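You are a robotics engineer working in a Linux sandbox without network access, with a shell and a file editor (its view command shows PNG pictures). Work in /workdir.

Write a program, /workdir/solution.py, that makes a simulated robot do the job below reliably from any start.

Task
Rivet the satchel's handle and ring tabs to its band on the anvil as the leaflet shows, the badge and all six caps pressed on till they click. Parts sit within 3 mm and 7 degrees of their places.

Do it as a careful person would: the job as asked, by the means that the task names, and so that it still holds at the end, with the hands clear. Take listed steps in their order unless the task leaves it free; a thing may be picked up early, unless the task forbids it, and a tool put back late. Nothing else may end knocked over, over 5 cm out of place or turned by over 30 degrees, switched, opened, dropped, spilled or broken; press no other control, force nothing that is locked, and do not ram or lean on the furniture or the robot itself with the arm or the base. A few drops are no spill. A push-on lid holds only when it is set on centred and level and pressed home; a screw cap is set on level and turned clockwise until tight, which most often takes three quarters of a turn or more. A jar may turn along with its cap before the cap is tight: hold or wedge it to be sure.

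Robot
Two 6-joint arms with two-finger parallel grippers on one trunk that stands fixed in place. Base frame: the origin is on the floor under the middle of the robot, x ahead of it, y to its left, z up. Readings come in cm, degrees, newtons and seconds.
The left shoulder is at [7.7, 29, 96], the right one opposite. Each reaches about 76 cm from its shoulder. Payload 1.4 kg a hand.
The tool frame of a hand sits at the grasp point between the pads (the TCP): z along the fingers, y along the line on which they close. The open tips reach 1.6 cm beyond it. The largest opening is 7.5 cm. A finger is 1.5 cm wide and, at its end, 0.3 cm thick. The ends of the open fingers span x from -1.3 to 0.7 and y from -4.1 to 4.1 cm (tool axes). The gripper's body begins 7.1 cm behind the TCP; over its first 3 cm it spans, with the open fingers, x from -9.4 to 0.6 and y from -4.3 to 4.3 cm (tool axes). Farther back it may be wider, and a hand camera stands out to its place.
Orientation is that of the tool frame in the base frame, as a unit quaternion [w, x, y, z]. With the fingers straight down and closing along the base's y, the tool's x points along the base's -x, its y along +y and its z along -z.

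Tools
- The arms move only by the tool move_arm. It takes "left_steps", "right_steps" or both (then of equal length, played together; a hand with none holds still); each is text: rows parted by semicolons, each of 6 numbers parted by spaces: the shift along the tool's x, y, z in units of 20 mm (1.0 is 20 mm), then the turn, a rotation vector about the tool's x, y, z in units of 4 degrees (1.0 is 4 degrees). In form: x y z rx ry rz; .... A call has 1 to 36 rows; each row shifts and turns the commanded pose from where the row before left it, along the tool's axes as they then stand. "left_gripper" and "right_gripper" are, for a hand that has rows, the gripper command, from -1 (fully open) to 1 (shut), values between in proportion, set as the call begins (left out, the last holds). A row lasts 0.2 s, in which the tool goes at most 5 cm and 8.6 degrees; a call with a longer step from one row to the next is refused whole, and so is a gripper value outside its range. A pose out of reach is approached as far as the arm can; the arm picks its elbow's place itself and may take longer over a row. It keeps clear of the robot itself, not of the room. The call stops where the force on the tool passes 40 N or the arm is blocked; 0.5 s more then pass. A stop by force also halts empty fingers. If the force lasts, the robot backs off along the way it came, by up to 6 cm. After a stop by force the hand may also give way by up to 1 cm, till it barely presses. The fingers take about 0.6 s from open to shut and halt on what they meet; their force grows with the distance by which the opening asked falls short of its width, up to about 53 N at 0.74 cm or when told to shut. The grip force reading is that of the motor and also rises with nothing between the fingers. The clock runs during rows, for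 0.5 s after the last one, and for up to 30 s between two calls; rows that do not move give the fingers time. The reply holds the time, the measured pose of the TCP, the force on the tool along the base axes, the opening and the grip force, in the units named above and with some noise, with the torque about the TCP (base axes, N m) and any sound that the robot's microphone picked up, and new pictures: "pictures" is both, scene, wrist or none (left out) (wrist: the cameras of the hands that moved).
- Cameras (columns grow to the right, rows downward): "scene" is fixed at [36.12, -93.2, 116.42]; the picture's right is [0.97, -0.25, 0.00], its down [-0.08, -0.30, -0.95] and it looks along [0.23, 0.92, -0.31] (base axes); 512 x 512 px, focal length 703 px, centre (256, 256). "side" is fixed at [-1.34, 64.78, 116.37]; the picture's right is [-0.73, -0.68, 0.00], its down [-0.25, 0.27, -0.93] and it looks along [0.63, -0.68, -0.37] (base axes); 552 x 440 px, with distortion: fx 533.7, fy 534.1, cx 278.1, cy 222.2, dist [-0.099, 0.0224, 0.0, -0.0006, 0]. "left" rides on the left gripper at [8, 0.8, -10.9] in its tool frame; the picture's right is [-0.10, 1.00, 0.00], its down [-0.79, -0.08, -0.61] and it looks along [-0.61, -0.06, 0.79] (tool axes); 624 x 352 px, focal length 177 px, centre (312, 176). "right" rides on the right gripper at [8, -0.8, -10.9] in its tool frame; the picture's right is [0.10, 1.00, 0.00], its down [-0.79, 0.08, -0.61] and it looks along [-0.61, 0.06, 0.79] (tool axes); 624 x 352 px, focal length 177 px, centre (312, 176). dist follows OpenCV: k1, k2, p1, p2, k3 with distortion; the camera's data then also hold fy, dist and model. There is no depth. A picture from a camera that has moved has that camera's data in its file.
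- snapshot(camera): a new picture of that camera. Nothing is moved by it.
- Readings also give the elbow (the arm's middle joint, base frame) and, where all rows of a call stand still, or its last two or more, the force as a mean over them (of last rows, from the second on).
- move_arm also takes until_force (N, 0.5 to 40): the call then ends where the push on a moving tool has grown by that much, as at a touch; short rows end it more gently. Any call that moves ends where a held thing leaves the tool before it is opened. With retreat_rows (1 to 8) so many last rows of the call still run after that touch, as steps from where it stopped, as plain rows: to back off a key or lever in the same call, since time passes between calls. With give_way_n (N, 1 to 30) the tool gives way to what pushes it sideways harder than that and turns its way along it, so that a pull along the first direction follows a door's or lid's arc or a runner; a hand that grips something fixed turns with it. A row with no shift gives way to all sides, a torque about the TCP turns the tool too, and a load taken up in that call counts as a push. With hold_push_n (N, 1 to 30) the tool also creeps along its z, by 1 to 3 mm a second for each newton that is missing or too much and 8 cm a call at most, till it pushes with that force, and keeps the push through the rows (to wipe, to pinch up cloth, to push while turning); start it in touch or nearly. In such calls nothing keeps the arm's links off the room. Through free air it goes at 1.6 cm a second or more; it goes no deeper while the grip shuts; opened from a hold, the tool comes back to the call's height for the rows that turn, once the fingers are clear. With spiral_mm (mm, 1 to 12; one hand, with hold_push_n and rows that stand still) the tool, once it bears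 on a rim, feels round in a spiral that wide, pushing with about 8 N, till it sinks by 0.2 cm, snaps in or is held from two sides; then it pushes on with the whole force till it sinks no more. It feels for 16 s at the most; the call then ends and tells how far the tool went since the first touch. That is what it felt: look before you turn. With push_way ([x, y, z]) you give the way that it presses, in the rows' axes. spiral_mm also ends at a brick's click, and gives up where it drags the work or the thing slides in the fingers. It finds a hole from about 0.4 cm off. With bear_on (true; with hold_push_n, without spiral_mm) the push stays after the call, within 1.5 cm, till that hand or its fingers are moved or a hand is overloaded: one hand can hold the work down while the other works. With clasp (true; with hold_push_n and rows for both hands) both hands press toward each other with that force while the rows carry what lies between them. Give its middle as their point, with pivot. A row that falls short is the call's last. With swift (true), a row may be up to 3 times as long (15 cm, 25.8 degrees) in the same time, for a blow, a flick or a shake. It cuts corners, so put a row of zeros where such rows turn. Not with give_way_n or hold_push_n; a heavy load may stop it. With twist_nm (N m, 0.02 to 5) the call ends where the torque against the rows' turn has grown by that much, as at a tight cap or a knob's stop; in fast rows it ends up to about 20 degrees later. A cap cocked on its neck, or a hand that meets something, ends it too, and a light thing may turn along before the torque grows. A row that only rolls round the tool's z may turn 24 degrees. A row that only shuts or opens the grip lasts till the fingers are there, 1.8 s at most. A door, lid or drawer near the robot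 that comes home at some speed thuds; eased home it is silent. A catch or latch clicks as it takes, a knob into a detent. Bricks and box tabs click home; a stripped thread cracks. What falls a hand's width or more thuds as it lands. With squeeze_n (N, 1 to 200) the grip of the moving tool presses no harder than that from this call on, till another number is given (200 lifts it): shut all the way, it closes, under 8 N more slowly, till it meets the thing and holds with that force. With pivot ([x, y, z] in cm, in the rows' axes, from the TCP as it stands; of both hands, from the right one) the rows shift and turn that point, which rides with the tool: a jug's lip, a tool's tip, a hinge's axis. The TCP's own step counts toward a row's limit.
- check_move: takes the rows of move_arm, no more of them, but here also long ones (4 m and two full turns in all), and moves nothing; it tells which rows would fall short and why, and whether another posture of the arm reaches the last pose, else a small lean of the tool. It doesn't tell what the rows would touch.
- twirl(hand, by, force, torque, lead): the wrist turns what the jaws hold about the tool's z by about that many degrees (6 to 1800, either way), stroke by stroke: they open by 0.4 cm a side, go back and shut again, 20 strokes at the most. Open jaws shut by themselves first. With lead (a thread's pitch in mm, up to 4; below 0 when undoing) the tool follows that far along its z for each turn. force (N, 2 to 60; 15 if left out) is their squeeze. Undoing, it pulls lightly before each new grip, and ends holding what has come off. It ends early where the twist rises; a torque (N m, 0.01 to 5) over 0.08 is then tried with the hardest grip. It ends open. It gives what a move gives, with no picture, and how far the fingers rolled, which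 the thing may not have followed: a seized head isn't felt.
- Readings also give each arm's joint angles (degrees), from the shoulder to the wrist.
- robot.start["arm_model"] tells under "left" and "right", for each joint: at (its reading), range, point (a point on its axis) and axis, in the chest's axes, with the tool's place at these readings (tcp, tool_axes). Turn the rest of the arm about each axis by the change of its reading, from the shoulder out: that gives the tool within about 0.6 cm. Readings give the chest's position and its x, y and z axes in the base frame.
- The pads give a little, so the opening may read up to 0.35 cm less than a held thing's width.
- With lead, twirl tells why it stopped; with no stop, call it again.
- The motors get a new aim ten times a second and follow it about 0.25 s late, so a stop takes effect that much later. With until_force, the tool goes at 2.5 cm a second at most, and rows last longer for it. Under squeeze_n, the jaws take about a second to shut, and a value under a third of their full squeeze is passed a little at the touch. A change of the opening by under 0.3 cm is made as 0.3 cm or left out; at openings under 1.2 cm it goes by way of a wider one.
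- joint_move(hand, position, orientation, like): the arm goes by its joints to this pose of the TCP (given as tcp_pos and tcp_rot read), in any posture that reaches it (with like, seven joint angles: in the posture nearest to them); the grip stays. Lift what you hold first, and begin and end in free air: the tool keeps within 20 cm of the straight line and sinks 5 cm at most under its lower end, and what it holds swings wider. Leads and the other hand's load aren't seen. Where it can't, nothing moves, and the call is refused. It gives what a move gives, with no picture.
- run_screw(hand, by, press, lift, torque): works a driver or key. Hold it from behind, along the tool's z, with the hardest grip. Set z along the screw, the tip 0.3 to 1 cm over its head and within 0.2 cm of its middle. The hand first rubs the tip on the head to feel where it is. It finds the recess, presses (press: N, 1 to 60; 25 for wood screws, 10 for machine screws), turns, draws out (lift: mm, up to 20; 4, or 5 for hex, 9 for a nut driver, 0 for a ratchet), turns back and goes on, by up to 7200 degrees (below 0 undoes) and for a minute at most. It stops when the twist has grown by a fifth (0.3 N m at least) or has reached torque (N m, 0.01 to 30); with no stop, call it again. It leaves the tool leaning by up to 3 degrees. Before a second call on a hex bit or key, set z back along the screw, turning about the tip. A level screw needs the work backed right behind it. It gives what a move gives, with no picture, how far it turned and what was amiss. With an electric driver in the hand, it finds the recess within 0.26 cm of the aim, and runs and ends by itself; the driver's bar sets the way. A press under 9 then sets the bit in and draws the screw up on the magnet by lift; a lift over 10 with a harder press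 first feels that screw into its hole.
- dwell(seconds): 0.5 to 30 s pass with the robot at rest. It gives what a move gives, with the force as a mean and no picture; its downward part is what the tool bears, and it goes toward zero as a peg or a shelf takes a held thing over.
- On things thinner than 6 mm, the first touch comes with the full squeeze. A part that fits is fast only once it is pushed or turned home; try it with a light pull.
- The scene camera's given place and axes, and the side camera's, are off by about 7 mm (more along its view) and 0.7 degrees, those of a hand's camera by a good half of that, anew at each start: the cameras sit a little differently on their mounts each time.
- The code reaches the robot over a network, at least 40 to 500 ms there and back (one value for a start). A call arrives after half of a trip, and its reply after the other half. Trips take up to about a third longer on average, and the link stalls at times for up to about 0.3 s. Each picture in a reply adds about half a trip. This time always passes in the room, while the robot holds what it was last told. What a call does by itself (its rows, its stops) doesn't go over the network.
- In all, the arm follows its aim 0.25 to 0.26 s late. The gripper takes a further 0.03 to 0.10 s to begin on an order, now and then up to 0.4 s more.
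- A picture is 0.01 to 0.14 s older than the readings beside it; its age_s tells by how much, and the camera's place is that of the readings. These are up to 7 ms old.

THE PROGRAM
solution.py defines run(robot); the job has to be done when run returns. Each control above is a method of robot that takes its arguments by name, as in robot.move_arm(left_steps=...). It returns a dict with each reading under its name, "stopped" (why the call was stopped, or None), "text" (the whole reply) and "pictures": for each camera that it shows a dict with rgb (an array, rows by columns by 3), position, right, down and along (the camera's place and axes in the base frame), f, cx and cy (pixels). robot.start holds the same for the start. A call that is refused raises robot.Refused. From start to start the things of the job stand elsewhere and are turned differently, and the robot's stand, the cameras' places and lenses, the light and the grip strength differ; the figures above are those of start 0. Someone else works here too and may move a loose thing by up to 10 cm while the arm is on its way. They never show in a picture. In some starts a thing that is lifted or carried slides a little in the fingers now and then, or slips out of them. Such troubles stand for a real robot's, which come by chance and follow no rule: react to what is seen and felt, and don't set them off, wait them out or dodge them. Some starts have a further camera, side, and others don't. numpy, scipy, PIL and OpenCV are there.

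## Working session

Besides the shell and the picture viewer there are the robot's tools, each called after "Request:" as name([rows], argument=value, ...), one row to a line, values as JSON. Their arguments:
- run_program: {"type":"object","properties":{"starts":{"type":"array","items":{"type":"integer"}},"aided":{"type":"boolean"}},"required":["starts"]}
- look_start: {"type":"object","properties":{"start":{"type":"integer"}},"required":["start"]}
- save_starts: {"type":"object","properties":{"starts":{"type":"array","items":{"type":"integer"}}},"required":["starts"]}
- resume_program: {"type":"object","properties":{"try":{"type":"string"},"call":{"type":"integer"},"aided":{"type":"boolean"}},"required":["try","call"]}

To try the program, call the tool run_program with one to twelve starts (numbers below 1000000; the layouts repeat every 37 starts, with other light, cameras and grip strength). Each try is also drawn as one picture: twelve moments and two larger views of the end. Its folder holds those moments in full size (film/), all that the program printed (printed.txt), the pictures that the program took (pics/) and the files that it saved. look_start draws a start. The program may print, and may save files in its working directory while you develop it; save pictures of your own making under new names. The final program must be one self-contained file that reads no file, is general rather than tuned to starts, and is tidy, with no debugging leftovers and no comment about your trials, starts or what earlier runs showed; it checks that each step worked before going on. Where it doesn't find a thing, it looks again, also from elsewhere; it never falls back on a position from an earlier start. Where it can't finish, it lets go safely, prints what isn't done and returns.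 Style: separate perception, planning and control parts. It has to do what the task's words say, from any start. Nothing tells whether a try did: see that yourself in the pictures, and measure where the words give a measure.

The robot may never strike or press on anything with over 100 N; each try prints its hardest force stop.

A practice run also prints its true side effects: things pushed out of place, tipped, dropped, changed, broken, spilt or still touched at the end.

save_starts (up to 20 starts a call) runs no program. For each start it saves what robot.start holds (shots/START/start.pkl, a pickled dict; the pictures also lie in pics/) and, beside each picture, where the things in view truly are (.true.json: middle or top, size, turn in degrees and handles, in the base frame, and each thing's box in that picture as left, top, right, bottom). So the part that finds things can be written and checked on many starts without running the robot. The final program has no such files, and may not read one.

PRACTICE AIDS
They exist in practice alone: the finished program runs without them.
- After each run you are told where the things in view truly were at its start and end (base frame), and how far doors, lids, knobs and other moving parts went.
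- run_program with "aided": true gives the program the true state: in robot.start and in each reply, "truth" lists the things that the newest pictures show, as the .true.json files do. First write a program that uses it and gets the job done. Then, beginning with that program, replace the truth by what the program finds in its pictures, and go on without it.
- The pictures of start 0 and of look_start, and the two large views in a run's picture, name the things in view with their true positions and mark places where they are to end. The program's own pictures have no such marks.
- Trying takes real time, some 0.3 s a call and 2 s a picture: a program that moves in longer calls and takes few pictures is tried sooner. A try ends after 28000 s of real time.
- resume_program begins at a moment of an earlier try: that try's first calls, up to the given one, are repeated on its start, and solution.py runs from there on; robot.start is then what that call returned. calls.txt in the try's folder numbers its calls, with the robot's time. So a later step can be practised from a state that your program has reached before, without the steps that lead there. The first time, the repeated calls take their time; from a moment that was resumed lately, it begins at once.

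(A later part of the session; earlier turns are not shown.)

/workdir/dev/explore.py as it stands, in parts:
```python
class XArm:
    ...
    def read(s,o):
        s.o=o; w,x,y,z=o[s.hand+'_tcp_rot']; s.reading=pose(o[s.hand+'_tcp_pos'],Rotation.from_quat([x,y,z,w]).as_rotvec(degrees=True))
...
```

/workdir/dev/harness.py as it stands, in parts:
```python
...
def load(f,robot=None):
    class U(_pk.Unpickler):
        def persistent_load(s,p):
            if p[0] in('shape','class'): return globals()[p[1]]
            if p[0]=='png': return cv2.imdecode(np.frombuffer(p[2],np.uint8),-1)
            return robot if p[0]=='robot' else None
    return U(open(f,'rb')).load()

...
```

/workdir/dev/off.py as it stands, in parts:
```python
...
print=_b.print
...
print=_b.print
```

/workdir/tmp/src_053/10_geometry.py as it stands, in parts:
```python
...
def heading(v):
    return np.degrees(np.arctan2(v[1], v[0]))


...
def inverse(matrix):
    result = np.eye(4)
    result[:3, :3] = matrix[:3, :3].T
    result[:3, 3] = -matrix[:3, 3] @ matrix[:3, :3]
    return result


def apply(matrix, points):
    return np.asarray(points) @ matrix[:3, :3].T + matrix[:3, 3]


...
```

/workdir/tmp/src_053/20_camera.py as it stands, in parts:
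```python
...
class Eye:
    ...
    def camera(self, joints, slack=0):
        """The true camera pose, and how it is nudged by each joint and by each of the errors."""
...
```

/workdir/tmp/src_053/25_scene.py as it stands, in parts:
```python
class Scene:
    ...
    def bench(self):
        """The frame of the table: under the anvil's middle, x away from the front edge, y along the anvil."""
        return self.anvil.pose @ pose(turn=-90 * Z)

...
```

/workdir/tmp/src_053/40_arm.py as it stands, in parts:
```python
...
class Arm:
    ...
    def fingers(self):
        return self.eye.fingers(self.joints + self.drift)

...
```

```bash
cd /workdir; sed -n 140,349p src/20_camera.py; cat src/24_scene.py src/25_scene.py; cat tmp/e1.py tmp/r1.py; grep -n "EXAMINED\|TROUBLE\|Stopped" runs/053_start107/dev.txt runs/053_start108/dev.txt | cut -c1-200
```

```text
            fill(mask, self.pixels(apply(self.eye.grip, solid)))
        return 1 - cv2.dilate(mask, np.ones((2 * margin + 1,) * 2, np.uint8))

    def table_colour(self):
        """The commonest greyish colour where the table should be."""
        rows, columns = np.nonzero(self.clear[::4, ::4])
        spots = apply(inverse(self.eye.bench), self.on_level(np.c_[columns, rows] * 4.0, TABLE))
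        colours = self.raw[rows * 4, columns * 4].astype(np.float32) + 1
        tint = np.log(colours[:, 2] / colours[:, 0])
        keep = np.all(abs(spots - 5 * Y) < (21, 35, np.inf), 1) & (abs(tint - 0.12) < 0.2) & (colours[:, 1] > 55)
        if keep.sum() < 50:
            return np.full(3, 130, np.float32) if self.eye.white is None else self.eye.white
        self.eye.white = np.median(colours[keep], 0)
        return self.eye.white

    def plain(self):
        """The picture without thin light lines, such as stitches."""
        return cv2.morphologyEx(self.raw, cv2.MORPH_OPEN, cv2.getStructuringElement(cv2.MORPH_ELLIPSE, (5, 5)))

    def values(self, name, pixels, stitched=False):
        return channel(sample(self.plain if stitched else self.raw, pixels) / self.white, name)

    def shows(self, points):
        return sample(self.clear, self.project(points), cv2.INTER_NEAREST) > 0


def channel(colours, name):
    """White-balanced colours as "rgb", "grey", "red", "gold" or "brass"; the table is 1 or 0.
    Gold tells the metal from leather best, and brass puts its outline most truly."""
    red, green, blue = np.moveaxis(colours, -1, 0)
    if name == "grey":
        return (red + green + blue) / 3
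    if name == "red":
        return (red - green) / (red + green + 0.15)
    if name == "gold":
        return 2 * ((green - blue) / (green + blue + 0.15) - 1.2 * channel(colours, "red"))
    if name == "brass":
        return (1.5 * green - 0.5 * red - blue) / (channel(colours, "grey") + 0.25)
    return colours


def sample(image, pixels, method=cv2.INTER_LINEAR):
    """The image's values at pixels of any array shape; zero outside it."""
    flat = np.asarray(pixels, np.float32).reshape(-1, 2)
    padded = np.resize(flat, (len(flat) // 512 + 1, 512, 2)) if len(flat) else np.zeros((1, 1, 2), np.float32)
    values = cv2.remap(image, padded, None, method).reshape(-1, *image.shape[2:])
    return values[:len(flat)].reshape(np.shape(pixels)[:-1] + image.shape[2:])


class Body:
    """A rigid thing: its shape, its pose, and how far that may be from a first guess."""

    def __init__(self, shape, guess, spread=(0,) * 6):
        self.shape = shape
        self.pose = guess.copy()
        self.holder = None  # the eye of the hand that holds it; the pose is then in the tool frame
        self.berth = None  # where it last stood as a loose part
        self.sunk = -np.inf  # the level in its own frame under which a recess hides it
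        self.certainty = np.inf  # how well a small part matched, until it has been looked at closely
        self.expect(spread)

    def expect(self, spread, about=None):
        """Takes the pose as the guess; the spread is along and round the axes of this frame, if one is given."""
        about = pose(self.place) if about is None else about
        lever = np.radians(np.cross(about[:3, 3] - self.place, np.eye(3)))
        moves = np.kron(np.eye(2), about[:3, :3].T) @ np.block([[np.eye(3), lever], [np.zeros((3, 3)), np.eye(3)]])
        self.guess, self.weights = self.pose.copy(), moves.T @ np.diag(np.maximum(spread, 1e-4) ** -2.0) @ moves

    @property
    def place(self):
        return self.pose[:3, 3]

    @property
    def middle(self):
        return apply(self.pose, self.shape.middle)

    @property
    def top(self):
        return apply(self.pose, self.shape.outermost)[:, 2].max()


class Sighting:
    """Where points of a body were found in a view, each measured along one picture direction;
    the noise of those that were not found is infinite."""

    def __init__(self, view, body, points, directions, pixels, noise):
        self.view, self.body, self.points, self.directions = view, body, points, directions
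        self.offsets = np.sum(directions * pixels, 1)
        self.noise = np.broadcast_to(noise, len(points))

    def linearise(self):
        """The misfit in pixels and its slopes by nudges of the camera and of the body."""
        view, body = self.view, self.body
        outer = view.fingers if body.holder is view.eye else np.eye(4)
        world = apply(outer @ body.pose, self.points)
        seen = apply(inverse(view.camera), world)
        misfit = np.sum(self.directions * view.pixels(seen), 1) - self.offsets
        depth = np.maximum(seen[:, 2:], 0.5)
        along = -np.sum(self.directions * seen[:, :2], 1, keepdims=True) / depth
        slope = (np.c_[self.directions, along] * view.focal / depth) @ view.camera[:3, :3].T
        by_camera = -np.c_[slope, np.radians(np.cross(world - view.camera[:3, 3], slope))]
        slope = slope @ outer[:3, :3]
        by_body = np.c_[slope, np.radians(np.cross(self.points @ body.pose[:3, :3].T, slope))]
        return misfit, by_camera * (body.holder is not view.eye), by_body

    def hits(self):
        """Which of the points were found where the body's pose puts them."""
        return np.isfinite(self.noise) & (abs(self.linearise()[0]) < 1)


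def adjust(sightings, bodies=(), views=(), eyes=(), tolerance=1.0, rounds=2):
    """Moves the given bodies, views and eyes to fit the sightings."""
    slots, size = {}, 0
    for item in (*bodies, *views, *eyes):
        width = len(Eye.SPREAD) if item in eyes else 6
        slots[item], size = np.arange(size, size + width), size + width
    prior = block_diag(*(body.weights for body in bodies), *[np.diag(View.SLACK ** -2.0)] * len(views),
                       *[np.diag(Eye.SPREAD ** -2.0)] * len(eyes))
    for _ in range(rounds):
        normal = prior.copy()
        gradient = prior @ np.concatenate([twist_between(b.guess, b.pose) for b in bodies]
                                          + [v.slack for v in views] + [e.errors for e in eyes])
        for sighting in sightings:
            view = sighting.view
            misfit, by_camera, by_body = sighting.linearise()
            blocks = [(slots[item], slope) for item, slope in (
                (sighting.body, by_body), (view, by_camera @ view.by_slack),
                (view.eye, by_camera @ view.by_errors)) if item in slots]
            if blocks:
                index, slope = np.concatenate([b[0] for b in blocks]), np.hstack([b[1] for b in blocks])
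                weight = sighting.noise ** -2.0 / (1 + (misfit / tolerance) ** 2)
                normal[np.ix_(index, index)] += slope.T @ (slope * weight[:, None])
                gradient[index] += slope.T @ (weight * misfit)
        step = -np.linalg.solve(normal, gradient)
        for body in bodies:
            body.pose = nudged(body.pose, step[slots[body]])
        for eye in eyes:
            eye.errors = eye.errors + step[slots[eye]]
        for view in views:
            view.slack = view.slack + step[slots[view]]
            view.update()


def gold_spots(view):
    """The middles of the gold patches that are about as big as a post or a cap."""
    gold = cv2.GaussianBlur(channel(view.raw / view.white, "gold"), (0, 0), 0.9)
    count, labels, boxes, _ = cv2.connectedComponentsWithStats((gold > 0.14).astype(np.uint8))
    spots = []
    for label in range(1, count):
        left, top, width, height, area = boxes[label]
        if area < 5 or max(width, height) > 60 or min(left, top) < 2:
            continue
        window = np.s_[top - 2:top + height + 2, left - 2:left + width + 2]
        if view.clear[window].shape != (height + 4, width + 4) or not view.clear[window].all():
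            continue
        patch = gold[window] * (labels[window] == label)
        weight = np.clip(patch / patch.max() * 2.5 - 0.5, 0, 1)
        rows, columns = np.indices(weight.shape)
        pixel = np.array([np.sum(weight * columns), np.sum(weight * rows)]) / weight.sum()
        pixel += [left - 2, top - 2]
        place = view.on_level(pixel, TABLE + 0.5)
        area = weight.sum() / view.scale(place) ** 2 / norm(view.rays(pixel))
        if patch.max() > 0.2 and 0.35 < area < 2.0 and 12 < place[0] < 82 and abs(place[1]) < 60:
            spots.append(pixel)
    return np.reshape(spots, (-1, 2))


def match_patterns(seen, known, reach):
    """Pairs points of two plane patterns that differ by a small shift, turn and scale."""
    seen, known = seen[:, 0] + 1j * seen[:, 1], known[:, 0] + 1j * known[:, 1]
    best, pairs = 0, []
    for a, b in zip(*np.nonzero(abs(seen[:, None] - known) < reach)):
        for scale, turn in itertools.product((0.92, 1, 1.08), np.radians(np.linspace(-1.2, 1.2, 7) * reach)):
            gaps = abs(((seen - seen[a]) * scale * np.exp(1j * turn) + known[b])[:, None] - known)
            score = np.exp(-(gaps.min(1) / 1.2) ** 2).sum()
            if score > best:
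                best = score
                pairs = [(i, j) for i, j in enumerate(gaps.argmin(1))
                         if gaps[i, j] < 1.5 and gaps[:, j].argmin() == i]
    return pairs if len(pairs) >= 3 else []


def calibrate_on_spots(views):
    """Finds the eyes' errors from how the small gold parts line up between views."""
    def sight(view, body, pixel):
        return Sighting(view, body, np.zeros((2, 3)), np.eye(2), np.array([pixel] * 2), 0.5)

    marks, sightings, done = [], [], []
    for view in views:
        view.update()
        pixels = gold_spots(view)
        known = sum(other.eye is view.eye for other in done)
        done.append(view)
        eyes = list({other.eye: 0 for other in done})
        pairs = []
        if marks and len(pixels):
            pairs = match_patterns(view.on_level(pixels, TABLE + 0.5), np.array([m.place for m in marks]),
                                   8.0 if known < 2 else 3.0)
        if pairs:
            adjust(sightings + [sight(view, marks[j], pixels[i]) for i, j in pairs], marks, done, eyes, 4.0, 4)
        for pixel in pixels:
            gaps = [norm(view.project(mark.place) - pixel) for mark in marks]
            if not gaps or min(gaps) > 3 + 0.4 * view.scale(view.on_level(pixel, TABLE)):
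                marks.append(Body(None, pose(view.on_level(pixel, TABLE + 0.45)), (5, 5, 0.3, 0, 0, 0)))
                gaps.append(0)
            sightings.append(sight(view, marks[np.argmin(gaps)], pixel))
        adjust(sightings, marks, done, eyes, 1.0, 2)
    adjust(sightings, marks, done, eyes, 0.7, 4)
    return marks, sightings


def fit_fingers(eye, views):
    """Finds where the fingers are in the camera's axes, from their dark outlines."""
    fingers = Body(None, np.eye(4), [0.4] * 3 + [0.25] * 3)
    fingers.holder = eye
    for reach in (10, 6, 3, 2, 1.5):
        sightings = []
        for view in views:
            view.clear = np.ones_like(view.clear)
            fingers.shape = Shape("fingers", [Piece(solid, DARK) for solid in finger_solids(view.opening)[:4]])
            sightings.append(trace(view, fingers, reach))
            sightings[-1].noise = np.where(sightings[-1].points[:, 2] > -3, sightings[-1].noise, np.inf)
        adjust(sightings, [fingers], tolerance=reach / 2.5)
    eye.grip = eye.grip @ fingers.pose
    for view in views:
        view.update()
        view.balance()


class Scene:
    """What is known to be where: fixtures, loose parts, and the parts already in their places."""

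    def __init__(self):
        self.anvil = None
        self.fixtures, self.loose, self.placed = [], [], []
        self.hints = []  # places where a missing part may be
        self.ghosts = {}  # small parts that a close look has not borne out, with their scores

    @property
    def bench(self):
        """The frame of the table: under the anvil's middle, x away from the front edge, y along the anvil."""
        return self.anvil.pose @ pose(turn=-90 * Z)

    def bodies(self, *excepted):
        return [body for body in self.fixtures + self.loose + self.placed if body not in excepted]

    def standing(self, *excepted):
        return [body for body in self.bodies(*excepted) if body.holder is None]

    def supports(self):
        """The things on which a small part may lie."""
        return [self.anvil] + [body for body in self.standing() if body.shape in (BLOCK, RACK, STRIP, BAND)]

    def top(self):
        """The height that nothing on the table reaches, also if a large part has gone astray."""
        return max(TABLE + (8 if self.lacks_tall() else 4), *(body.top for body in self.standing()))

    def lacks_tall(self):
        return any(self.missing(shape) for shape in (HANDLE, STRIP, BAND))

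    def count(self, *shapes):
        return sum(body.shape in shapes for body in self.loose + self.placed)

    def missing(self, shape):
        return max(LARGE_PARTS.get(shape, [len(POST_PLACES)])[0] - self.count(shape), 0)

    def complete(self):
        return not any(self.missing(shape) for shape in (*LARGE_PARTS, *ROUND))

    def doubtful(self):
        """The small parts that need a close look: a fallen badge, the caps, and all but the clear, upright posts."""
        return [body for body in self.loose if body.certainty < (
            0.8 if body.shape is POST and tilt_of(body.pose) < 35 and self.count(POST) <= len(POST_PLACES) else np.inf)]

    def forget(self, body):
        for bodies in (self.loose, self.placed):
            if body in bodies:
                bodies.remove(body)

    def on_anvil(self, along=0.0, height=0.0, yaw=0.0):
        return self.anvil.pose @ pose((along, 0, ANVIL_TOP + height), yaw * Z)


class Watch:
    """The views of one approach, fitted together with everything that they show."""

    def __init__(self, scene, unsure=()):
        self.scene, self.views, self.sightings = scene, [], []
        self.free = scene.standing(scene.anvil, *unsure)
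        for body in self.free:
            body.expect((0.12, 0.12, 0, 0, 0, 0 if body.shape in ROUND else 0.4))

    def add(self, view):
        blockers = self.scene.bodies()
        shown = [self.scene.anvil] + [
            body for body in self.free if body.holder is None and (
                body.shape.radius > 5 or view.shows(body.place) and view.scale(body.place) > 5.5)]
        self.views.append(view)
        for reach in (3, 2, 1.5):
            fresh = [trace(view, body, reach, blockers) for body in shown]
            fresh = [s for s in fresh if np.isfinite(s.noise).sum() > max(0.4 * len(s.points), 2)]
            shown = [sighting.body for sighting in fresh]
            seen = [body for body in self.free if any(s.body is body for s in self.sightings + fresh)]
            adjust(self.sightings + fresh, seen, self.views, tolerance=reach / 2.5)
        self.sightings += fresh
        for body in seen:
            if body not in self.scene.placed:
                body.pose = body.guess
        return view
# views of an examine: RUN call x y z
exec(open('/workdir/dev/off.py').read())
ims=[]
args=sys.argv[1:]
for a in args:
    run,call,x,y,z=a.split(':'); p=np.array([x,y,z],float)
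    fs=[f for f in sorted(glob.glob('/workdir/runs/%s/v/*.pkl'%run)) if int(f[-8:-4])<=int(call)][-3:]
    for f in fs:
        v=load(f)['v']; ims.append(label(facing(v,p,2.2,0.012),'%s %s'%(run[-2:],f[-8:-4])))
out(tile(ims,3))
exec(open('/workdir/dev/off.py').read())
import re,multiprocessing as mp
J=[]
for f in sorted(glob.glob('/workdir/runs/%s/dev.txt'%sys.argv[1])):
    for l in open(f):
        m=re.match(r'EXAMINED (post|cap) \[(.*?)\] t(\d+) (\S+) -> (post|cap) \[(.*?)\] t(\d+) (\S+) (\d) (.*) call (\d+)',l)
        if m and int(m[9]): J.append((f[:-8],m.groups()))
def do(j):
    d,g=j; fs=[f for f in sorted(glob.glob(d+'/v/*.pkl')) if int(f[-8:-4])<=int(g[10])][-int(g[8]):]
    SS=[load(f) for f in fs]; sc=SS[-1]['sc']; views=[S['v'] for S in SS]; p=np.array(g[1].split(),float)
    body=min(sc.loose,key=lambda b:norm(b.place-p))
    if norm(body.place-p)>0.3: return None
    s,b=reidentify(body,views,sc.standing(body),sc.supports())
    old=(g[4],int(g[6]),float(g[7]))
    if b.shape.name!=old[0] or abs(tilt_of(b.pose)-old[1])>30 or abs(s-old[2])>0.08:
        return '%s %s was %s [%s] t%s -> %s [%s] t%s %s | now %s | %s'%(d[-11:],g[10],g[0],g[1],g[2],g[4],g[5],g[6],g[7],describe((s,b)),g[9])
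print(len(J))
with mp.Pool(4) as P:
    for r in P.imap(do,J):
        if r: print(r)
runs/053_start107/dev.txt:10:EXAMINED cap [ 29.4 -12.5  74. ] t0 0.96 -> cap [ 29.3 -12.4  74. ] t0 0.99 3 None call 67
runs/053_start107/dev.txt:12:EXAMINED cap [ 25.2 -22.   74.1] t0 0.96 -> cap [ 25.1 -21.9  74.1] t0 0.96 3 None call 74
runs/053_start107/dev.txt:13:EXAMINED cap [27.6  1.4 74. ] t0 0.95 -> cap [27.5  1.5 74. ] t0 0.98 3 None call 81
runs/053_start107/dev.txt:14:EXAMINED cap [25.6 -4.6 74.4] t90 0.95 -> cap [25.  -4.4 74. ] t0 0.99 3 None call 88
runs/053_start107/dev.txt:15:EXAMINED cap [53.5 -8.7 73.9] t0 0.92 -> cap [53.4 -8.8 73.9] t0 0.99 3 None call 94
runs/053_start107/dev.txt:16:EXAMINED cap [35.5  0.  74. ] t0 0.92 -> cap [35.5  0.1 74. ] t0 0.97 3 None call 101
runs/053_start107/dev.txt:17:EXAMINED post [ 52.4 -25.2  73.9] t0 0.76 -> post [ 52.4 -25.3  74. ] t0 0.94 3 None call 109
runs/053_start107/dev.txt:31:EXAMINED post [31.6  3.1 74. ] t0 0.82 -> post [31.5  3.1 74. ] t0 0.96 3 None call 134
runs/053_start107/dev.txt:226:TROUBLE the post does not go into its place call 339
runs/053_start107/dev.txt:229:EXAMINED post [21.2  7.6 74. ] t0 0.83 -> post [21.1  7.8 74.1] t0 0.62 3 None call 360
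runs/053_start107/dev.txt:231:EXAMINED post [47.8  9.  74. ] t0 0.71 -> post [47.7  9.3 74. ] t0 0.00 3 None call 373
runs/053_start107/dev.txt:233:EXAMINED post [46.  14.1 74.8] t0 0.59 -> post [46.3 13.8 74.8] t0 0.00 3 None call 380
runs/053_start107/dev.txt:235:EXAMINED post [47.7 15.1 74. ] t0 0.53 -> post [47.6 15.4 74. ] t0 0.00 3 None call 386
runs/053_start107/dev.txt:246:TROUBLE a post is not where it should be call 403
runs/053_start107/dev.txt:251:EXAMINED post [21.1  7.3 74. ] t0 0.76 -> post [21.3  7.5 74. ] t0 0.25 3 None call 438
runs/053_start107/dev.txt:255:EXAMINED cap [ 34.4 -17.4  74.6] t89 0.48 -> post [ 35.4 -15.7  74. ] t0 0.00 3 None call 459
runs/053_start107/dev.txt:270:EXAMINED post [26.4  5.9 74. ] t0 0.55 -> post [27.6  6.9 74.5] t106 0.39 3 None call 535
runs/053_start107/dev.txt:273:EXAMINED post [21.3  7.5 74. ] t0 0.67 -> post [21.3  7.5 74. ] t0 0.32 3 None call 549
runs/053_start107/dev.txt:283:TROUBLE no post can be taken up call 610
runs/053_start107/dev.txt:291:EXAMINED post [25.5  5.5 74.5] t105 0.48 -> cap [25.5  6.  74. ] t0 0.00 3 None call 643
runs/053_start107/dev.txt:294:EXAMINED post [21.2  7.5 74.1] t0 0.77 -> post [21.3  7.4 74. ] t0 0.33 3 None call 657
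runs/053_start107/dev.txt:304:TROUBLE no post can be taken up call 717
runs/053_start107/dev.txt:312:EXAMINED post [25.3  5.5 74.5] t105 0.53 -> cap [25.4  6.  74. ] t0 0.00 3 None call 750
runs/053_start107/dev.txt:315:EXAMINED post [21.3  7.4 74. ] t0 0.70 -> post [21.3  7.5 74. ] t0 0.28 3 None call 764
runs/053_start107/dev.txt:325:TROUBLE no post can be taken up call 824
runs/053_start107/dev.txt:333:EXAMINED post [26.4  5.9 74. ] t0 0.57 -> cap [26.9  6.9 74.6] t89 0.40 3 None call 857
runs/053_start107/dev.txt:336:EXAMINED post [21.3  7.4 74. ] t0 0.68 -> post [21.3  7.4 74. ] t0 0.31 3 None call 871
runs/053_start107/dev.txt:346:TROUBLE no post can be taken up call 931
runs/053_start107/dev.txt:355:EXAMINED post [21.3  7.4 74. ] t0 0.68 -> post [21.3  7.4 74. ] t0 0.32 3 None call 971
runs/053_start107/dev.txt:365:TROUBLE no post can be taken up call 1031
runs/053_start107/dev.txt:373:EXAMINED post [23.5  5.8 74.5] t106 0.66 -> post [24.3  6.1 74. ] t0 0.00 3 None call 1064
runs/053_start107/dev.txt:375:EXAMINED post [36.1 14.1 74.5] t106 0.62 -> post [35.6 15.1 74. ] t0 0.00 3 None call 1070
runs/053_start107/dev.txt:377:EXAMINED post [26.4  5.9 74. ] t0 0.58 -> cap [26.9  7.1 74.6] t89 0.28 3 None call 1077
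runs/053_start107/dev.txt:379:EXAMINED post [21.3  7.5 74. ] t0 0.70 -> post [21.3  7.5 74. ] t0 0.29 3 None call 1091
runs/053_start107/dev.txt:389:Stopped: no post can be taken up.
runs/053_start108/dev.txt:10:EXAMINED cap [ 36.6 -29.3  75.2] t0 0.99 -> cap [ 36.5 -29.3  75.1] t0 0.99 3 None call 66
runs/053_start108/dev.txt:11:EXAMINED cap [ 35.  -16.3  74.8] t0 0.97 -> cap [ 35.  -16.4  74.8] t0 0.99 3 None call 72
runs/053_start108/dev.txt:12:EXAMINED cap [ 20.2 -30.1  74. ] t0 0.96 -> cap [ 20.2 -30.   74.1] t0 0.63 3 None call 80
runs/053_start108/dev.txt:13:EXAMINED cap [21.3 -7.9 74. ] t0 0.95 -> cap [21.3 -7.9 74. ] t0 0.75 4 None call 89
runs/053_start108/dev.txt:14:EXAMINED cap [29.3  0.8 74. ] t0 0.95 -> cap [29.3  0.8 74. ] t0 0.97 3 None call 95
runs/053_start108/dev.txt:15:EXAMINED cap [30.4 -9.2 74. ] t0 0.94 -> cap [30.4 -9.1 74. ] t0 0.97 3 None call 102
runs/053_start108/dev.txt:16:EXAMINED post [42.5 -6.  74. ] t0 0.68 -> post [42.5 -5.9 74. ] t0 0.92 3 None call 109
runs/053_start108/dev.txt:24:EXAMINED cap [ 25.9 -23.2  75.2] t0 0.66 -> cap [ 26.9 -23.9  75.2] t0 0.03 3 None call 143
runs/053_start108/dev.txt:43:EXAMINED post [26.9 -5.9 74. ] t0 0.95 -> post [26.8 -5.8 74. ] t0 0.93 3 None call 227
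runs/053_start108/dev.txt:53:EXAMINED cap [30.7 -4.1 74. ] t0 9.00 -> cap [30.6 -4.1 74. ] t0 0.98 3 None call 254
runs/053_start108/dev.txt:130:TROUBLE a post is not where it should be call 361
runs/053_start108/dev.txt:132:TROUBLE the left arm was stopped on its way call 369
runs/053_start108/dev.txt:157:EXAMINED cap [26.8 -6.1 74. ] t0 9.00 -> cap [26.8 -5.9 74. ] t0 0.99 3 None call 471
runs/053_start108/dev.txt:158:TROUBLE no hand gets at a post call 471
runs/053_start108/dev.txt:163:TROUBLE no hand gets at a post call 478
runs/053_start108/dev.txt:168:TROUBLE no hand gets at a post call 485
runs/053_start108/dev.txt:173:TROUBLE no hand gets at a post call 492
runs/053_start108/dev.txt:178:TROUBLE no hand gets at a post call 499
runs/053_start108/dev.txt:183:TROUBLE no hand gets at a post call 506
runs/053_start108/dev.txt:188:Stopped: no hand gets at a post.
```

```bash
cd /workdir; python3 tmp/e1.py 053_start107:360:21.2:7.6:74.5 053_start107:549:21.3:7.5:74.5 053_start108:80:20.2:-30:74.5 053_start108:89:21.3:-7.9:74.5; python3 - <<'EOF'
exec(open('/workdir/dev/off.py').read())
for run,call in (('053_start107',360),('053_start107',549),('053_start108',80),('053_start108',89)):
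    for f in [f for f in sorted(glob.glob('/workdir/runs/%s/v/*.pkl'%run)) if int(f[-8:-4])<=call][-3:]:
        S=load(f); v=S['v']; print(run,f[-8:-4],v.eye.hand,v.camera[:3,3],v.fingers[:3,3],v.white, 'bench x of cam', apply(inverse(S['sc'].bench),v.camera[:3,3]))
    print(S['sc'].bench[:3,3],heading(S['sc'].bench[:3,0]))
EOF
```

```text
053_start107 0356 right [12.87  6.81 87.01] [23.18  7.55 78.03] [110.5 109.  112. ] bench x of cam [-28.74   7.75  13.01]
053_start107 0358 right [35.17  0.76 84.98] [23.34  6.61 81.35] [144. 149. 153.] bench x of cam [-6.44  1.67 10.98]
053_start107 0360 right [17.56 -0.77 86.67] [23.22 10.5  81.34] [140. 145. 149.] bench x of cam [-24.06   0.17  12.67]
[41.62 -0.9  74.  ] 0.09294090285289326
053_start107 0544 left [12.98  8.2  88.9 ] [22.95  7.41 79.09] [94.5 94.  95.5] bench x of cam [-28.63   9.15  14.9 ]
053_start107 0546 left [32.92 17.87 86.18] [22.85  8.82 82.59] [121. 122. 126.] bench x of cam [-8.67 18.79 12.18]
053_start107 0549 right [33.22 -2.89 85.04] [23.36  5.92 81.47] [146. 152. 157.] bench x of cam [-8.41 -1.97 11.04]
[41.62 -0.9  74.  ] 0.09294090285289326
053_start108 0075 left [ 28.59 -17.25  83.35] [ 21.39 -28.36  82.53] [80. 81. 82.] bench x of cam [ -8.19 -11.24   9.35]
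053_start108 0078 right [ 12.37 -30.74  90.49] [ 23.9  -30.02  82.78] [117. 119. 124.] bench x of cam [-24.46 -24.68  16.49]
053_start108 0080 right [ 16.86 -37.49  90.58] [ 22.07 -27.24  82.79] [123.5 124.  129. ] bench x of cam [-19.99 -31.44  16.58]
[36.75 -5.99 74.  ] 0.16730178405245189
053_start108 0084 right [ 33.04 -18.2   85.89] [23.04 -9.2  82.4 ] [ 96.  97. 102.] bench x of cam [ -3.75 -12.2   11.89]
053_start108 0087 left [32.37  2.28 85.51] [22.87 -6.4  82.33] [82. 84. 85.] bench x of cam [-4.36  8.28 11.51]
053_start108 0089 left [17.69 -0.13 88.13] [ 23.09 -11.03  82.86] [118. 120. 122.] bench x of cam [-19.05   5.91  14.13]
[36.75 -5.99 74.  ] 0.16730178405245189
```

View /workdir/tmp/a.png

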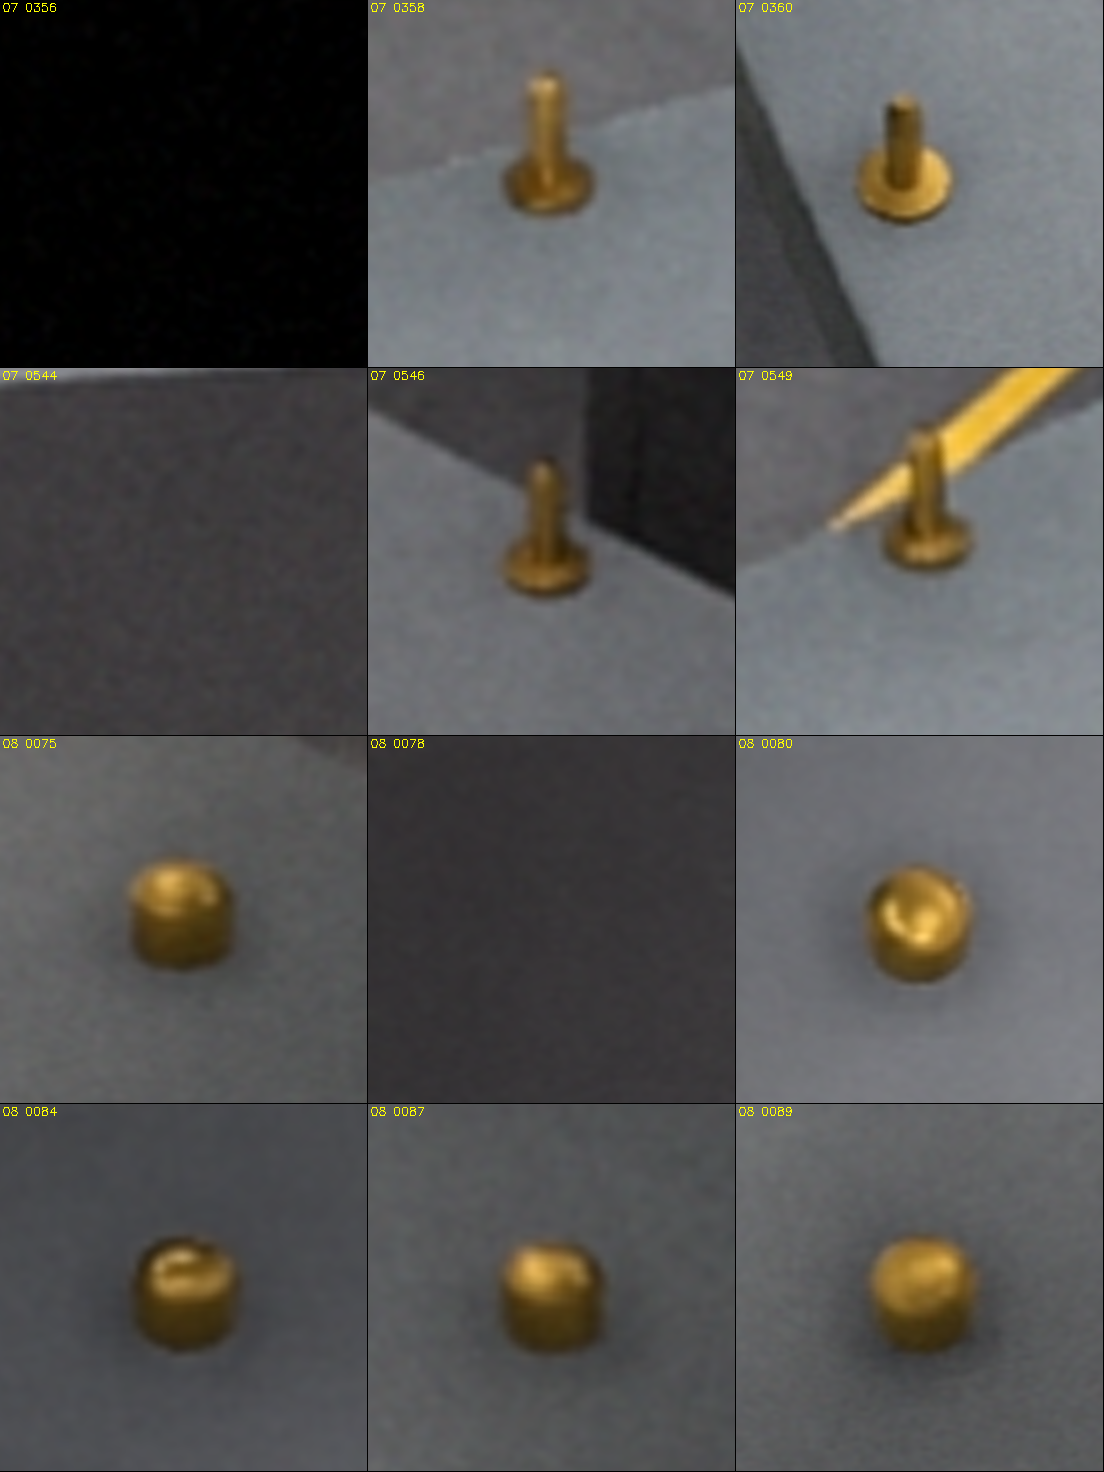

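```bash
cd /workdir; grep -n "PLAN.*\[21" runs/053_start107/dev.txt | head -2; awk '/PLAN.*post \[21/{c++} c==1' runs/053_start107/dev.txt | head -24 | cut -c1-170; grep -n -A7 "PLAN.*post \[2[012]" runs/052_start70/dev.txt runs/045_start6/dev.txt | cut -c1-190 | head -40; cat src/26_survey.py | sed -n 1,155p; grep -n "def hidden" -A14 src/21_shapes.py src/22_parts.py
```

```text
142:PLAN post at -7.5 cm from  post [21.4  7.2 74. ]->[41.6 -8.4 76.4] right cost 0.7 tilt 20->20 az -30->-45 at [0.  0.  0.9]
PLAN post at -7.5 cm from  post [21.4  7.2 74. ]->[41.6 -8.4 76.4] right cost 0.7 tilt 20->20 az -30->-45 at [0.  0.  0.9]
 seen [ 0.06  0.3  -0.01 -0.    0.    0.  ] [1.0] None
  belies 15 1.00
 at grasp err [-0.08  0.09  0.27  0.36  0.22  0.23] [-1.1  -1.71  7.12]
 shut w 0.32 of 0.36 []
  in hand [ 0.12  0.11  0.03 -0.01 -0.11 -0.  ] w 0.32 None
  belies 4 0.38
  in hand [0.38, 0.62] [0. 0. 0. 0. 0. 0.] w 0.32 None
  in hand [0.38, 0.62] [0. 0. 0. 0. 0. 0.] w 0.32 None
   dab [ 0.06 -0.17 -0.52] seen [ 0.08 -0.18 -0.52 -0.29 -0.35  0.56] h 76.13 [-1.   0.1  2. ]
   levelled [-0.09  0.05  0.45] None
   dab [ 0.08  0.14 -0.09] seen [ 0.09  0.15 -0.09  0.23 -0.39  0.07] h 76.56 [ 1.  -0.7  4.1]
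    tried [ 0.09  0.15 -0.09]
   dab [ 0.05  0.01 -0.11] seen [ 0.06  0.01 -0.11  0.12 -0.36  0.13] h 76.54 [-0.4 -0.3  3.5]
    tried [ 0.06  0.01 -0.11]
   dab [-0.    0.   -0.13] seen [ 0.01  0.01 -0.13  0.18 -0.27  0.17] h 76.53 [ 0.3 -0.2  3.4]
    tried [-0.01  0.01 -0.13]
   dab [ 0.04  0.03 -0.12] seen [ 0.05  0.04 -0.12  0.34 -0.18  0.19] h 76.54 [1.2 0.  4. ]
    tried [ 0.03 -0.02 -0.12]
   dab [ 0.04 -0.07 -0.04] seen [ 0.05 -0.06 -0.04  0.21 -0.52  0.18] h 76.62 [-0.1 -0.3  3.1]
    tried [-0.03 -0.1  -0.04]
   dab [-0.03 -0.15 -0.06] seen [-0.03 -0.14 -0.06  0.18 -0.03  0.26] h 76.59 [ 0.1 -0.8  3.2]
    tried [-0.11 -0.1  -0.06]
   dab [ 0.08 -0.17 -0.04] seen [ 0.1  -0.17 -0.04  0.11 -0.5   0.2 ] h 76.61 [ 1.2 -0.3  3.5]
runs/052_start70/dev.txt:159:PLAN post at -9.6 cm from  post [21.3  7.2 74. ]->[ 41.6 -10.5  76.4] right cost 0.7 tilt 20->20 az -30->-45 at [0.  0.  0.9]
runs/052_start70/dev.txt-160-  gold 0.87 None
runs/052_start70/dev.txt-161- seen [ 0.01  0.27 -0.01 -0.    0.   -0.  ] [1.0] None
runs/052_start70/dev.txt-162-  belies 15 1.00
runs/052_start70/dev.txt-163- at grasp err [-0.04  0.17  0.21  0.42  0.14  0.13] [-1.23 -0.24  4.83]
runs/052_start70/dev.txt-164- shut w 0.31 of 0.36 []
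runs/052_start70/dev.txt-165-  in hand [ 0.04 -0.06  0.01 -0.   -0.04  0.  ] w 0.31 None
runs/052_start70/dev.txt-166-  belies 5 0.62
--
runs/052_start70/dev.txt:252:PLAN post at -9.6 cm from  post [21.   7.4 74. ]->[ 41.6 -10.5  76.4] right cost 0.7 tilt 20->20 az 0->105 at [0.  0.  0.9]
runs/052_start70/dev.txt-253-  gold 0.86 None
runs/052_start70/dev.txt-254- seen [ 0.08  0.1   0.01 -0.    0.   -0.  ] [1.0] None
runs/052_start70/dev.txt-255-  belies 16 1.00
runs/052_start70/dev.txt-256- at grasp err [-0.09 -0.09 -0.09 -0.01  0.28  0.07] [-0.16 -0.21  0.47]
runs/052_start70/dev.txt-257- shut w 0.31 of 0.36 []
runs/052_start70/dev.txt-258-  in hand [ 0.06  0.01  0.01 -0.   -0.04  0.  ] w 0.31 None
runs/052_start70/dev.txt-259-  belies 2 0.25


FLAT = (1, 1, 0, 0, 0, 4)  # the spread of a thing that stands on a known level

# How many there are of each of the larger parts, and the levels on which to look for them,
# each with the thing that can hold a part there.
ON_TABLE, ON_BLOCK, ON_RACK = (0, None), (BLOCK_TOP, BLOCK), (RACK_TOP, RACK)
LARGE_PARTS = {BAND: (1, [ON_RACK, ON_TABLE, ON_BLOCK]), STRIP: (1, [ON_RACK, ON_TABLE, ON_BLOCK]),
               HANDLE: (1, [ON_TABLE]), BADGE: (1, [(STAND_TOP, STAND), ON_TABLE, (ANVIL_TOP + 0.45, BAND)]),
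               TAB: (2, [ON_TABLE, ON_BLOCK])}

# The least sum of pattern score and outline match at which a thing counts as found.
MERITS = {ANVIL: 1.0, BLOCK: 1.2, BAND: 1.3, STRIP: 1.0, HANDLE: 1.0, BADGE: 1.3, TAB: 1.1}


def find_large(plan, shape, levels, scene):
    """The thing of this shape that the plan shows best, besides the known ones; None if there is none."""
    for level, holder in levels:
        stands = [body for body in scene.fixtures + scene.placed if body.shape is holder]
        if holder in (BLOCK, BAND) and not stands:
            continue
        known = [body for body in scene.standing(*scene.fixtures) if body.top > TABLE + level + 0.1]
        merits = {}
        for score, guess in plan.search(shape, level, 3, known, stands):
            if score > 0.2 and (shape is not BADGE or plan.is_ours(guess[:3, 3])):
                if shape is BADGE and holder is not STAND:
                    score, body = identify_badge(guess, plan.views, scene.bodies())
                    merits[body], body.certainty = MERITS[BADGE] + score - 0.45, score
                else:
                    body = Body(shape, guess, FLAT)
                    merits[body] = score + refine(body, plan.views, scene.bodies(), (4, 3, 2), 8 + shape.radius ** 2)
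        print('  cand', shape.name, level, [(b.place[:2].round(), round(float(m), 2)) for b, m in merits.items()])  #D
        if merits and max(merits.values()) > MERITS[shape]:
            return max(merits, key=merits.get)
        scene.hints += [body.place for body in merits if merits[body] > MERITS[shape] - 0.15]
    return None


def find_stand(body, views, scene):
    """Adds the rack or stand on which a part was found, if it is not known yet."""
    shape, height, sides = {BADGE: (STAND, STAND_TOP, [0]), BAND: (RACK, RACK_TOP, [-3.25, 3.25])}[body.shape]
    if body.place[2] > TABLE + 1 and all(other.shape is not shape for other in scene.fixtures):
        stands = [Body(shape, body.pose @ pose((0, side, -height)), FLAT) for side in sides]
        scene.fixtures.append(max(stands, key=lambda stand: refine(stand, views, scene.bodies(), (4, 3, 2))))


def find_missing_parts(scene, plan):
    for shape, (_, levels) in LARGE_PARTS.items():
        for _ in range(scene.missing(shape)):
            for body in filter(None, [find_large(plan, shape, levels, scene)]):
                scene.loose.append(body)
                if shape in (BADGE, BAND):
                    find_stand(body, plan.views, scene)


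def find_missing_rivets(scene, plan):
    missing = scene.missing(POST) + scene.missing(CAP)
    if missing:
        known = [body for body in (*scene.standing(), *scene.ghosts) if body.shape in ROUND]
        blockers = [body for body in scene.standing() if body.shape not in ROUND]
        scene.loose += find_rivets(plan, scene.supports(), blockers, known)[:missing]


def calibrate_on(bodies, views, blockers, reaches, marks=(), spots=()):
    """Fits the eyes' errors, the views and the bodies together."""
    eyes = list({view.eye: 0 for view in views})
    for reach in reaches:
        outlines = [trace(view, body, reach, blockers, noise=1) for view in views for body in bodies
                    if body.shape.radius > 5 or view.shows(body.place) and view.scale(body.place) > 6]
        adjust([*spots, *outlines], [*bodies, *marks], views, eyes, tolerance=reach / 3)


def read_scene(views):
    """Calibrates the eyes on the views of a first survey, and finds the larger things on the table."""
    scene = Scene()
    for eye in {view.eye: 0 for view in views}:
        fit_fingers(eye, [view for view in views if view.eye is eye])
    marks, spots = calibrate_on_spots(views)
    scene.anvil = find_large(Plan(views, pose(TABLE * Z), (), 0.25, (22, -36), (76, 42)), ANVIL, [ON_TABLE], scene)
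    if scene.anvil is None:
        raise Trouble("the anvil is not to be seen")
    scene.fixtures.append(scene.anvil)
    for view in views:
        view.eye.bench = scene.bench
        view.balance()
    calibrate_on([scene.anvil], views, [], (3, 2, 1.5), marks, spots)
    plan = Plan(views, scene.bench, [scene.anvil])
    scene.fixtures += filter(None, [find_large(plan, BLOCK, [ON_TABLE], scene)])
    find_missing_parts(scene, plan)
    calibrate_on([body for body in scene.bodies() if body.shape.radius > 5 and body.shape is not RACK],
                 views, scene.bodies(), (2, 1.5), marks, spots)
    for body in scene.loose:
        refine(body, views, scene.bodies(), (2, 1.5))
    return scene


def recalibrate(scene, views):
    """Improves the eyes' errors with everything that has been found since the first survey."""
    bodies = [body for body in scene.bodies() if body.shape not in (RACK, STAND) and tilt_of(body.pose) < 5]
    for body in bodies:
        body.expect((1, 1, 0, 0, 0, 0 if body.shape in ROUND else 4))
    calibrate_on(bodies, views, scene.bodies(), (2, 1.5))


# How far a part that was put in its place may be from there: across, up and tilted.
LEEWAY = {POST: (0.25, 0.3, 8.5), CAP: (0.25, 0.2, 14), BADGE: (0.27, 0.15, 8), TAB: (0.25, 0.3, 7),
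          STRIP: (0.5, 0.55, 8), BAND: (0.4, 0.45, 6), HANDLE: (0.4, 0.45, 6)}
YAW_LEEWAY = 4.5


def measure(body, home, views, blockers):
    """Fits the pose of a part that should be at home; tells whether it is there at all."""
    tilt = {POST: 15, CAP: 10, BADGE: 10, TAB: 5}.get(body.shape, 3)
    spread = (0.3, 0.3, 0.1 if body.shape is POST else 0.3, tilt, tilt, 0 if body.shape in ROUND else tilt)
    match = refine_from([shifted(home, height * Z) for height in (0, 0.5, 1.0)], body, views, blockers, spread, 0.6)
    body.match = match  #D
    doubtful = body.shape is BADGE or body.shape is POST and not sits_well(body, home, [0 * Z])
    return match > (0.62 if body.shape is BADGE else 0.5 if doubtful else 0.33)


def sits_well(body, home, ends):
    """Whether a part is near enough to its home, also at these ends of it."""
    across, up, tilt = LEEWAY[body.shape]
    misses = apply(body.pose, ends) - apply(home, ends)
    return (norm(misses[:, :2]).max() < across and misses[:, 2].max() < up and tilt_of(body.pose) < tilt
            and (body.shape in ROUND or abs(twist_between(home, body.pose)[5]) < YAW_LEEWAY))


def measure_level(body, home, views, blockers):
    """Fits the pose of a part that is known to have the height and tilt of its home, if it shows well."""
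    body.pose = levelled(body.pose, home)
    body.expect((0.2, 0.2, 0, 0, 0, 0 if body.shape in ROUND else 2))
    if refine(body, views, blockers, (2, 1.5)) < 0.35:
        body.pose = body.guess


def measure_swivel(body, home, views, blockers):
    """Fits the pose of a part that is fast at the origin of its home; returns how far it is turned
    from that, or infinity if it is not to be seen."""
    starts = [home @ pose(turn=yaw * Z) for yaw in (0, -10, 10, -20, 20, -32, 32, -45, 45)]
    match = refine_from(starts, body, views, blockers, (0.1, 0.1, 0.1, 2, 2, 5), 0.8)
    body.match = match  #D
    return abs(twist_between(home, body.pose)[5]) if match > 0.33 else np.inf


def gleams(post, views):
    """Whether the upper half of a standing post is gold in all the views that show it well."""
    shaft = post.place + np.outer(np.linspace(0.65, 1.25, 5), Z)
    for view in views:
        if view.shows(shaft).all() and view.scale(post.place) > 8:
            asides = np.outer(np.linspace(-0.25, 0.25, 11), unit(np.cross(post.place - view.camera[:3, 3], Z)))
            print('  gleam %.2f' % view.values("gold", view.project(shaft + asides[:, None])).mean(1).max(), end='')  #D
            if view.values("gold", view.project(shaft + asides[:, None])).mean(1).max() < 0.2:
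                return False
    return True
src/21_shapes.py:50:def hidden_from(origin, points, bodies, margin=0.0):
src/21_shapes.py-51-    """Which of the points lie behind one of these standing bodies, as seen from the origin."""
src/21_shapes.py-52-    return np.any([np.zeros(len(points), bool),
src/21_shapes.py-53-                   *(body.shape.hides(body.pose, origin, points, margin) for body in bodies)], 0)
src/21_shapes.py-54-
src/21_shapes.py-55-
src/21_shapes.py:56:def hidden(view, points, blockers, margin=0.0):
src/21_shapes.py-57-    """Which of the points lie behind one of the bodies."""
src/21_shapes.py-58-    result, origin = np.zeros(len(points), bool), view.camera[:3, 3]
src/21_shapes.py-59-    for blocker in blockers:
src/21_shapes.py-60-        if blocker.holder in (None, view.eye):
src/21_shapes.py-61-            result |= blocker.shape.hides(outer_frame(view, blocker), origin, points, margin)
src/21_shapes.py-62-    return result
src/21_shapes.py-63-
src/21_shapes.py-64-
src/21_shapes.py-65-def outline_samples(view, body, blockers=(), spacing=2.0):
src/21_shapes.py-66-    """Yields each look with the visible points of its outlines, their pixels and outward normals."""
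src/21_shapes.py-67-    placed = outer_frame(view, body)
src/21_shapes.py-68-    to_camera = inverse(view.camera) @ placed
src/21_shapes.py-69-    origin = inverse(to_camera)[:3, 3]
src/21_shapes.py-70-    margin = 1.0 / view.scale(placed[:3, 3])
```

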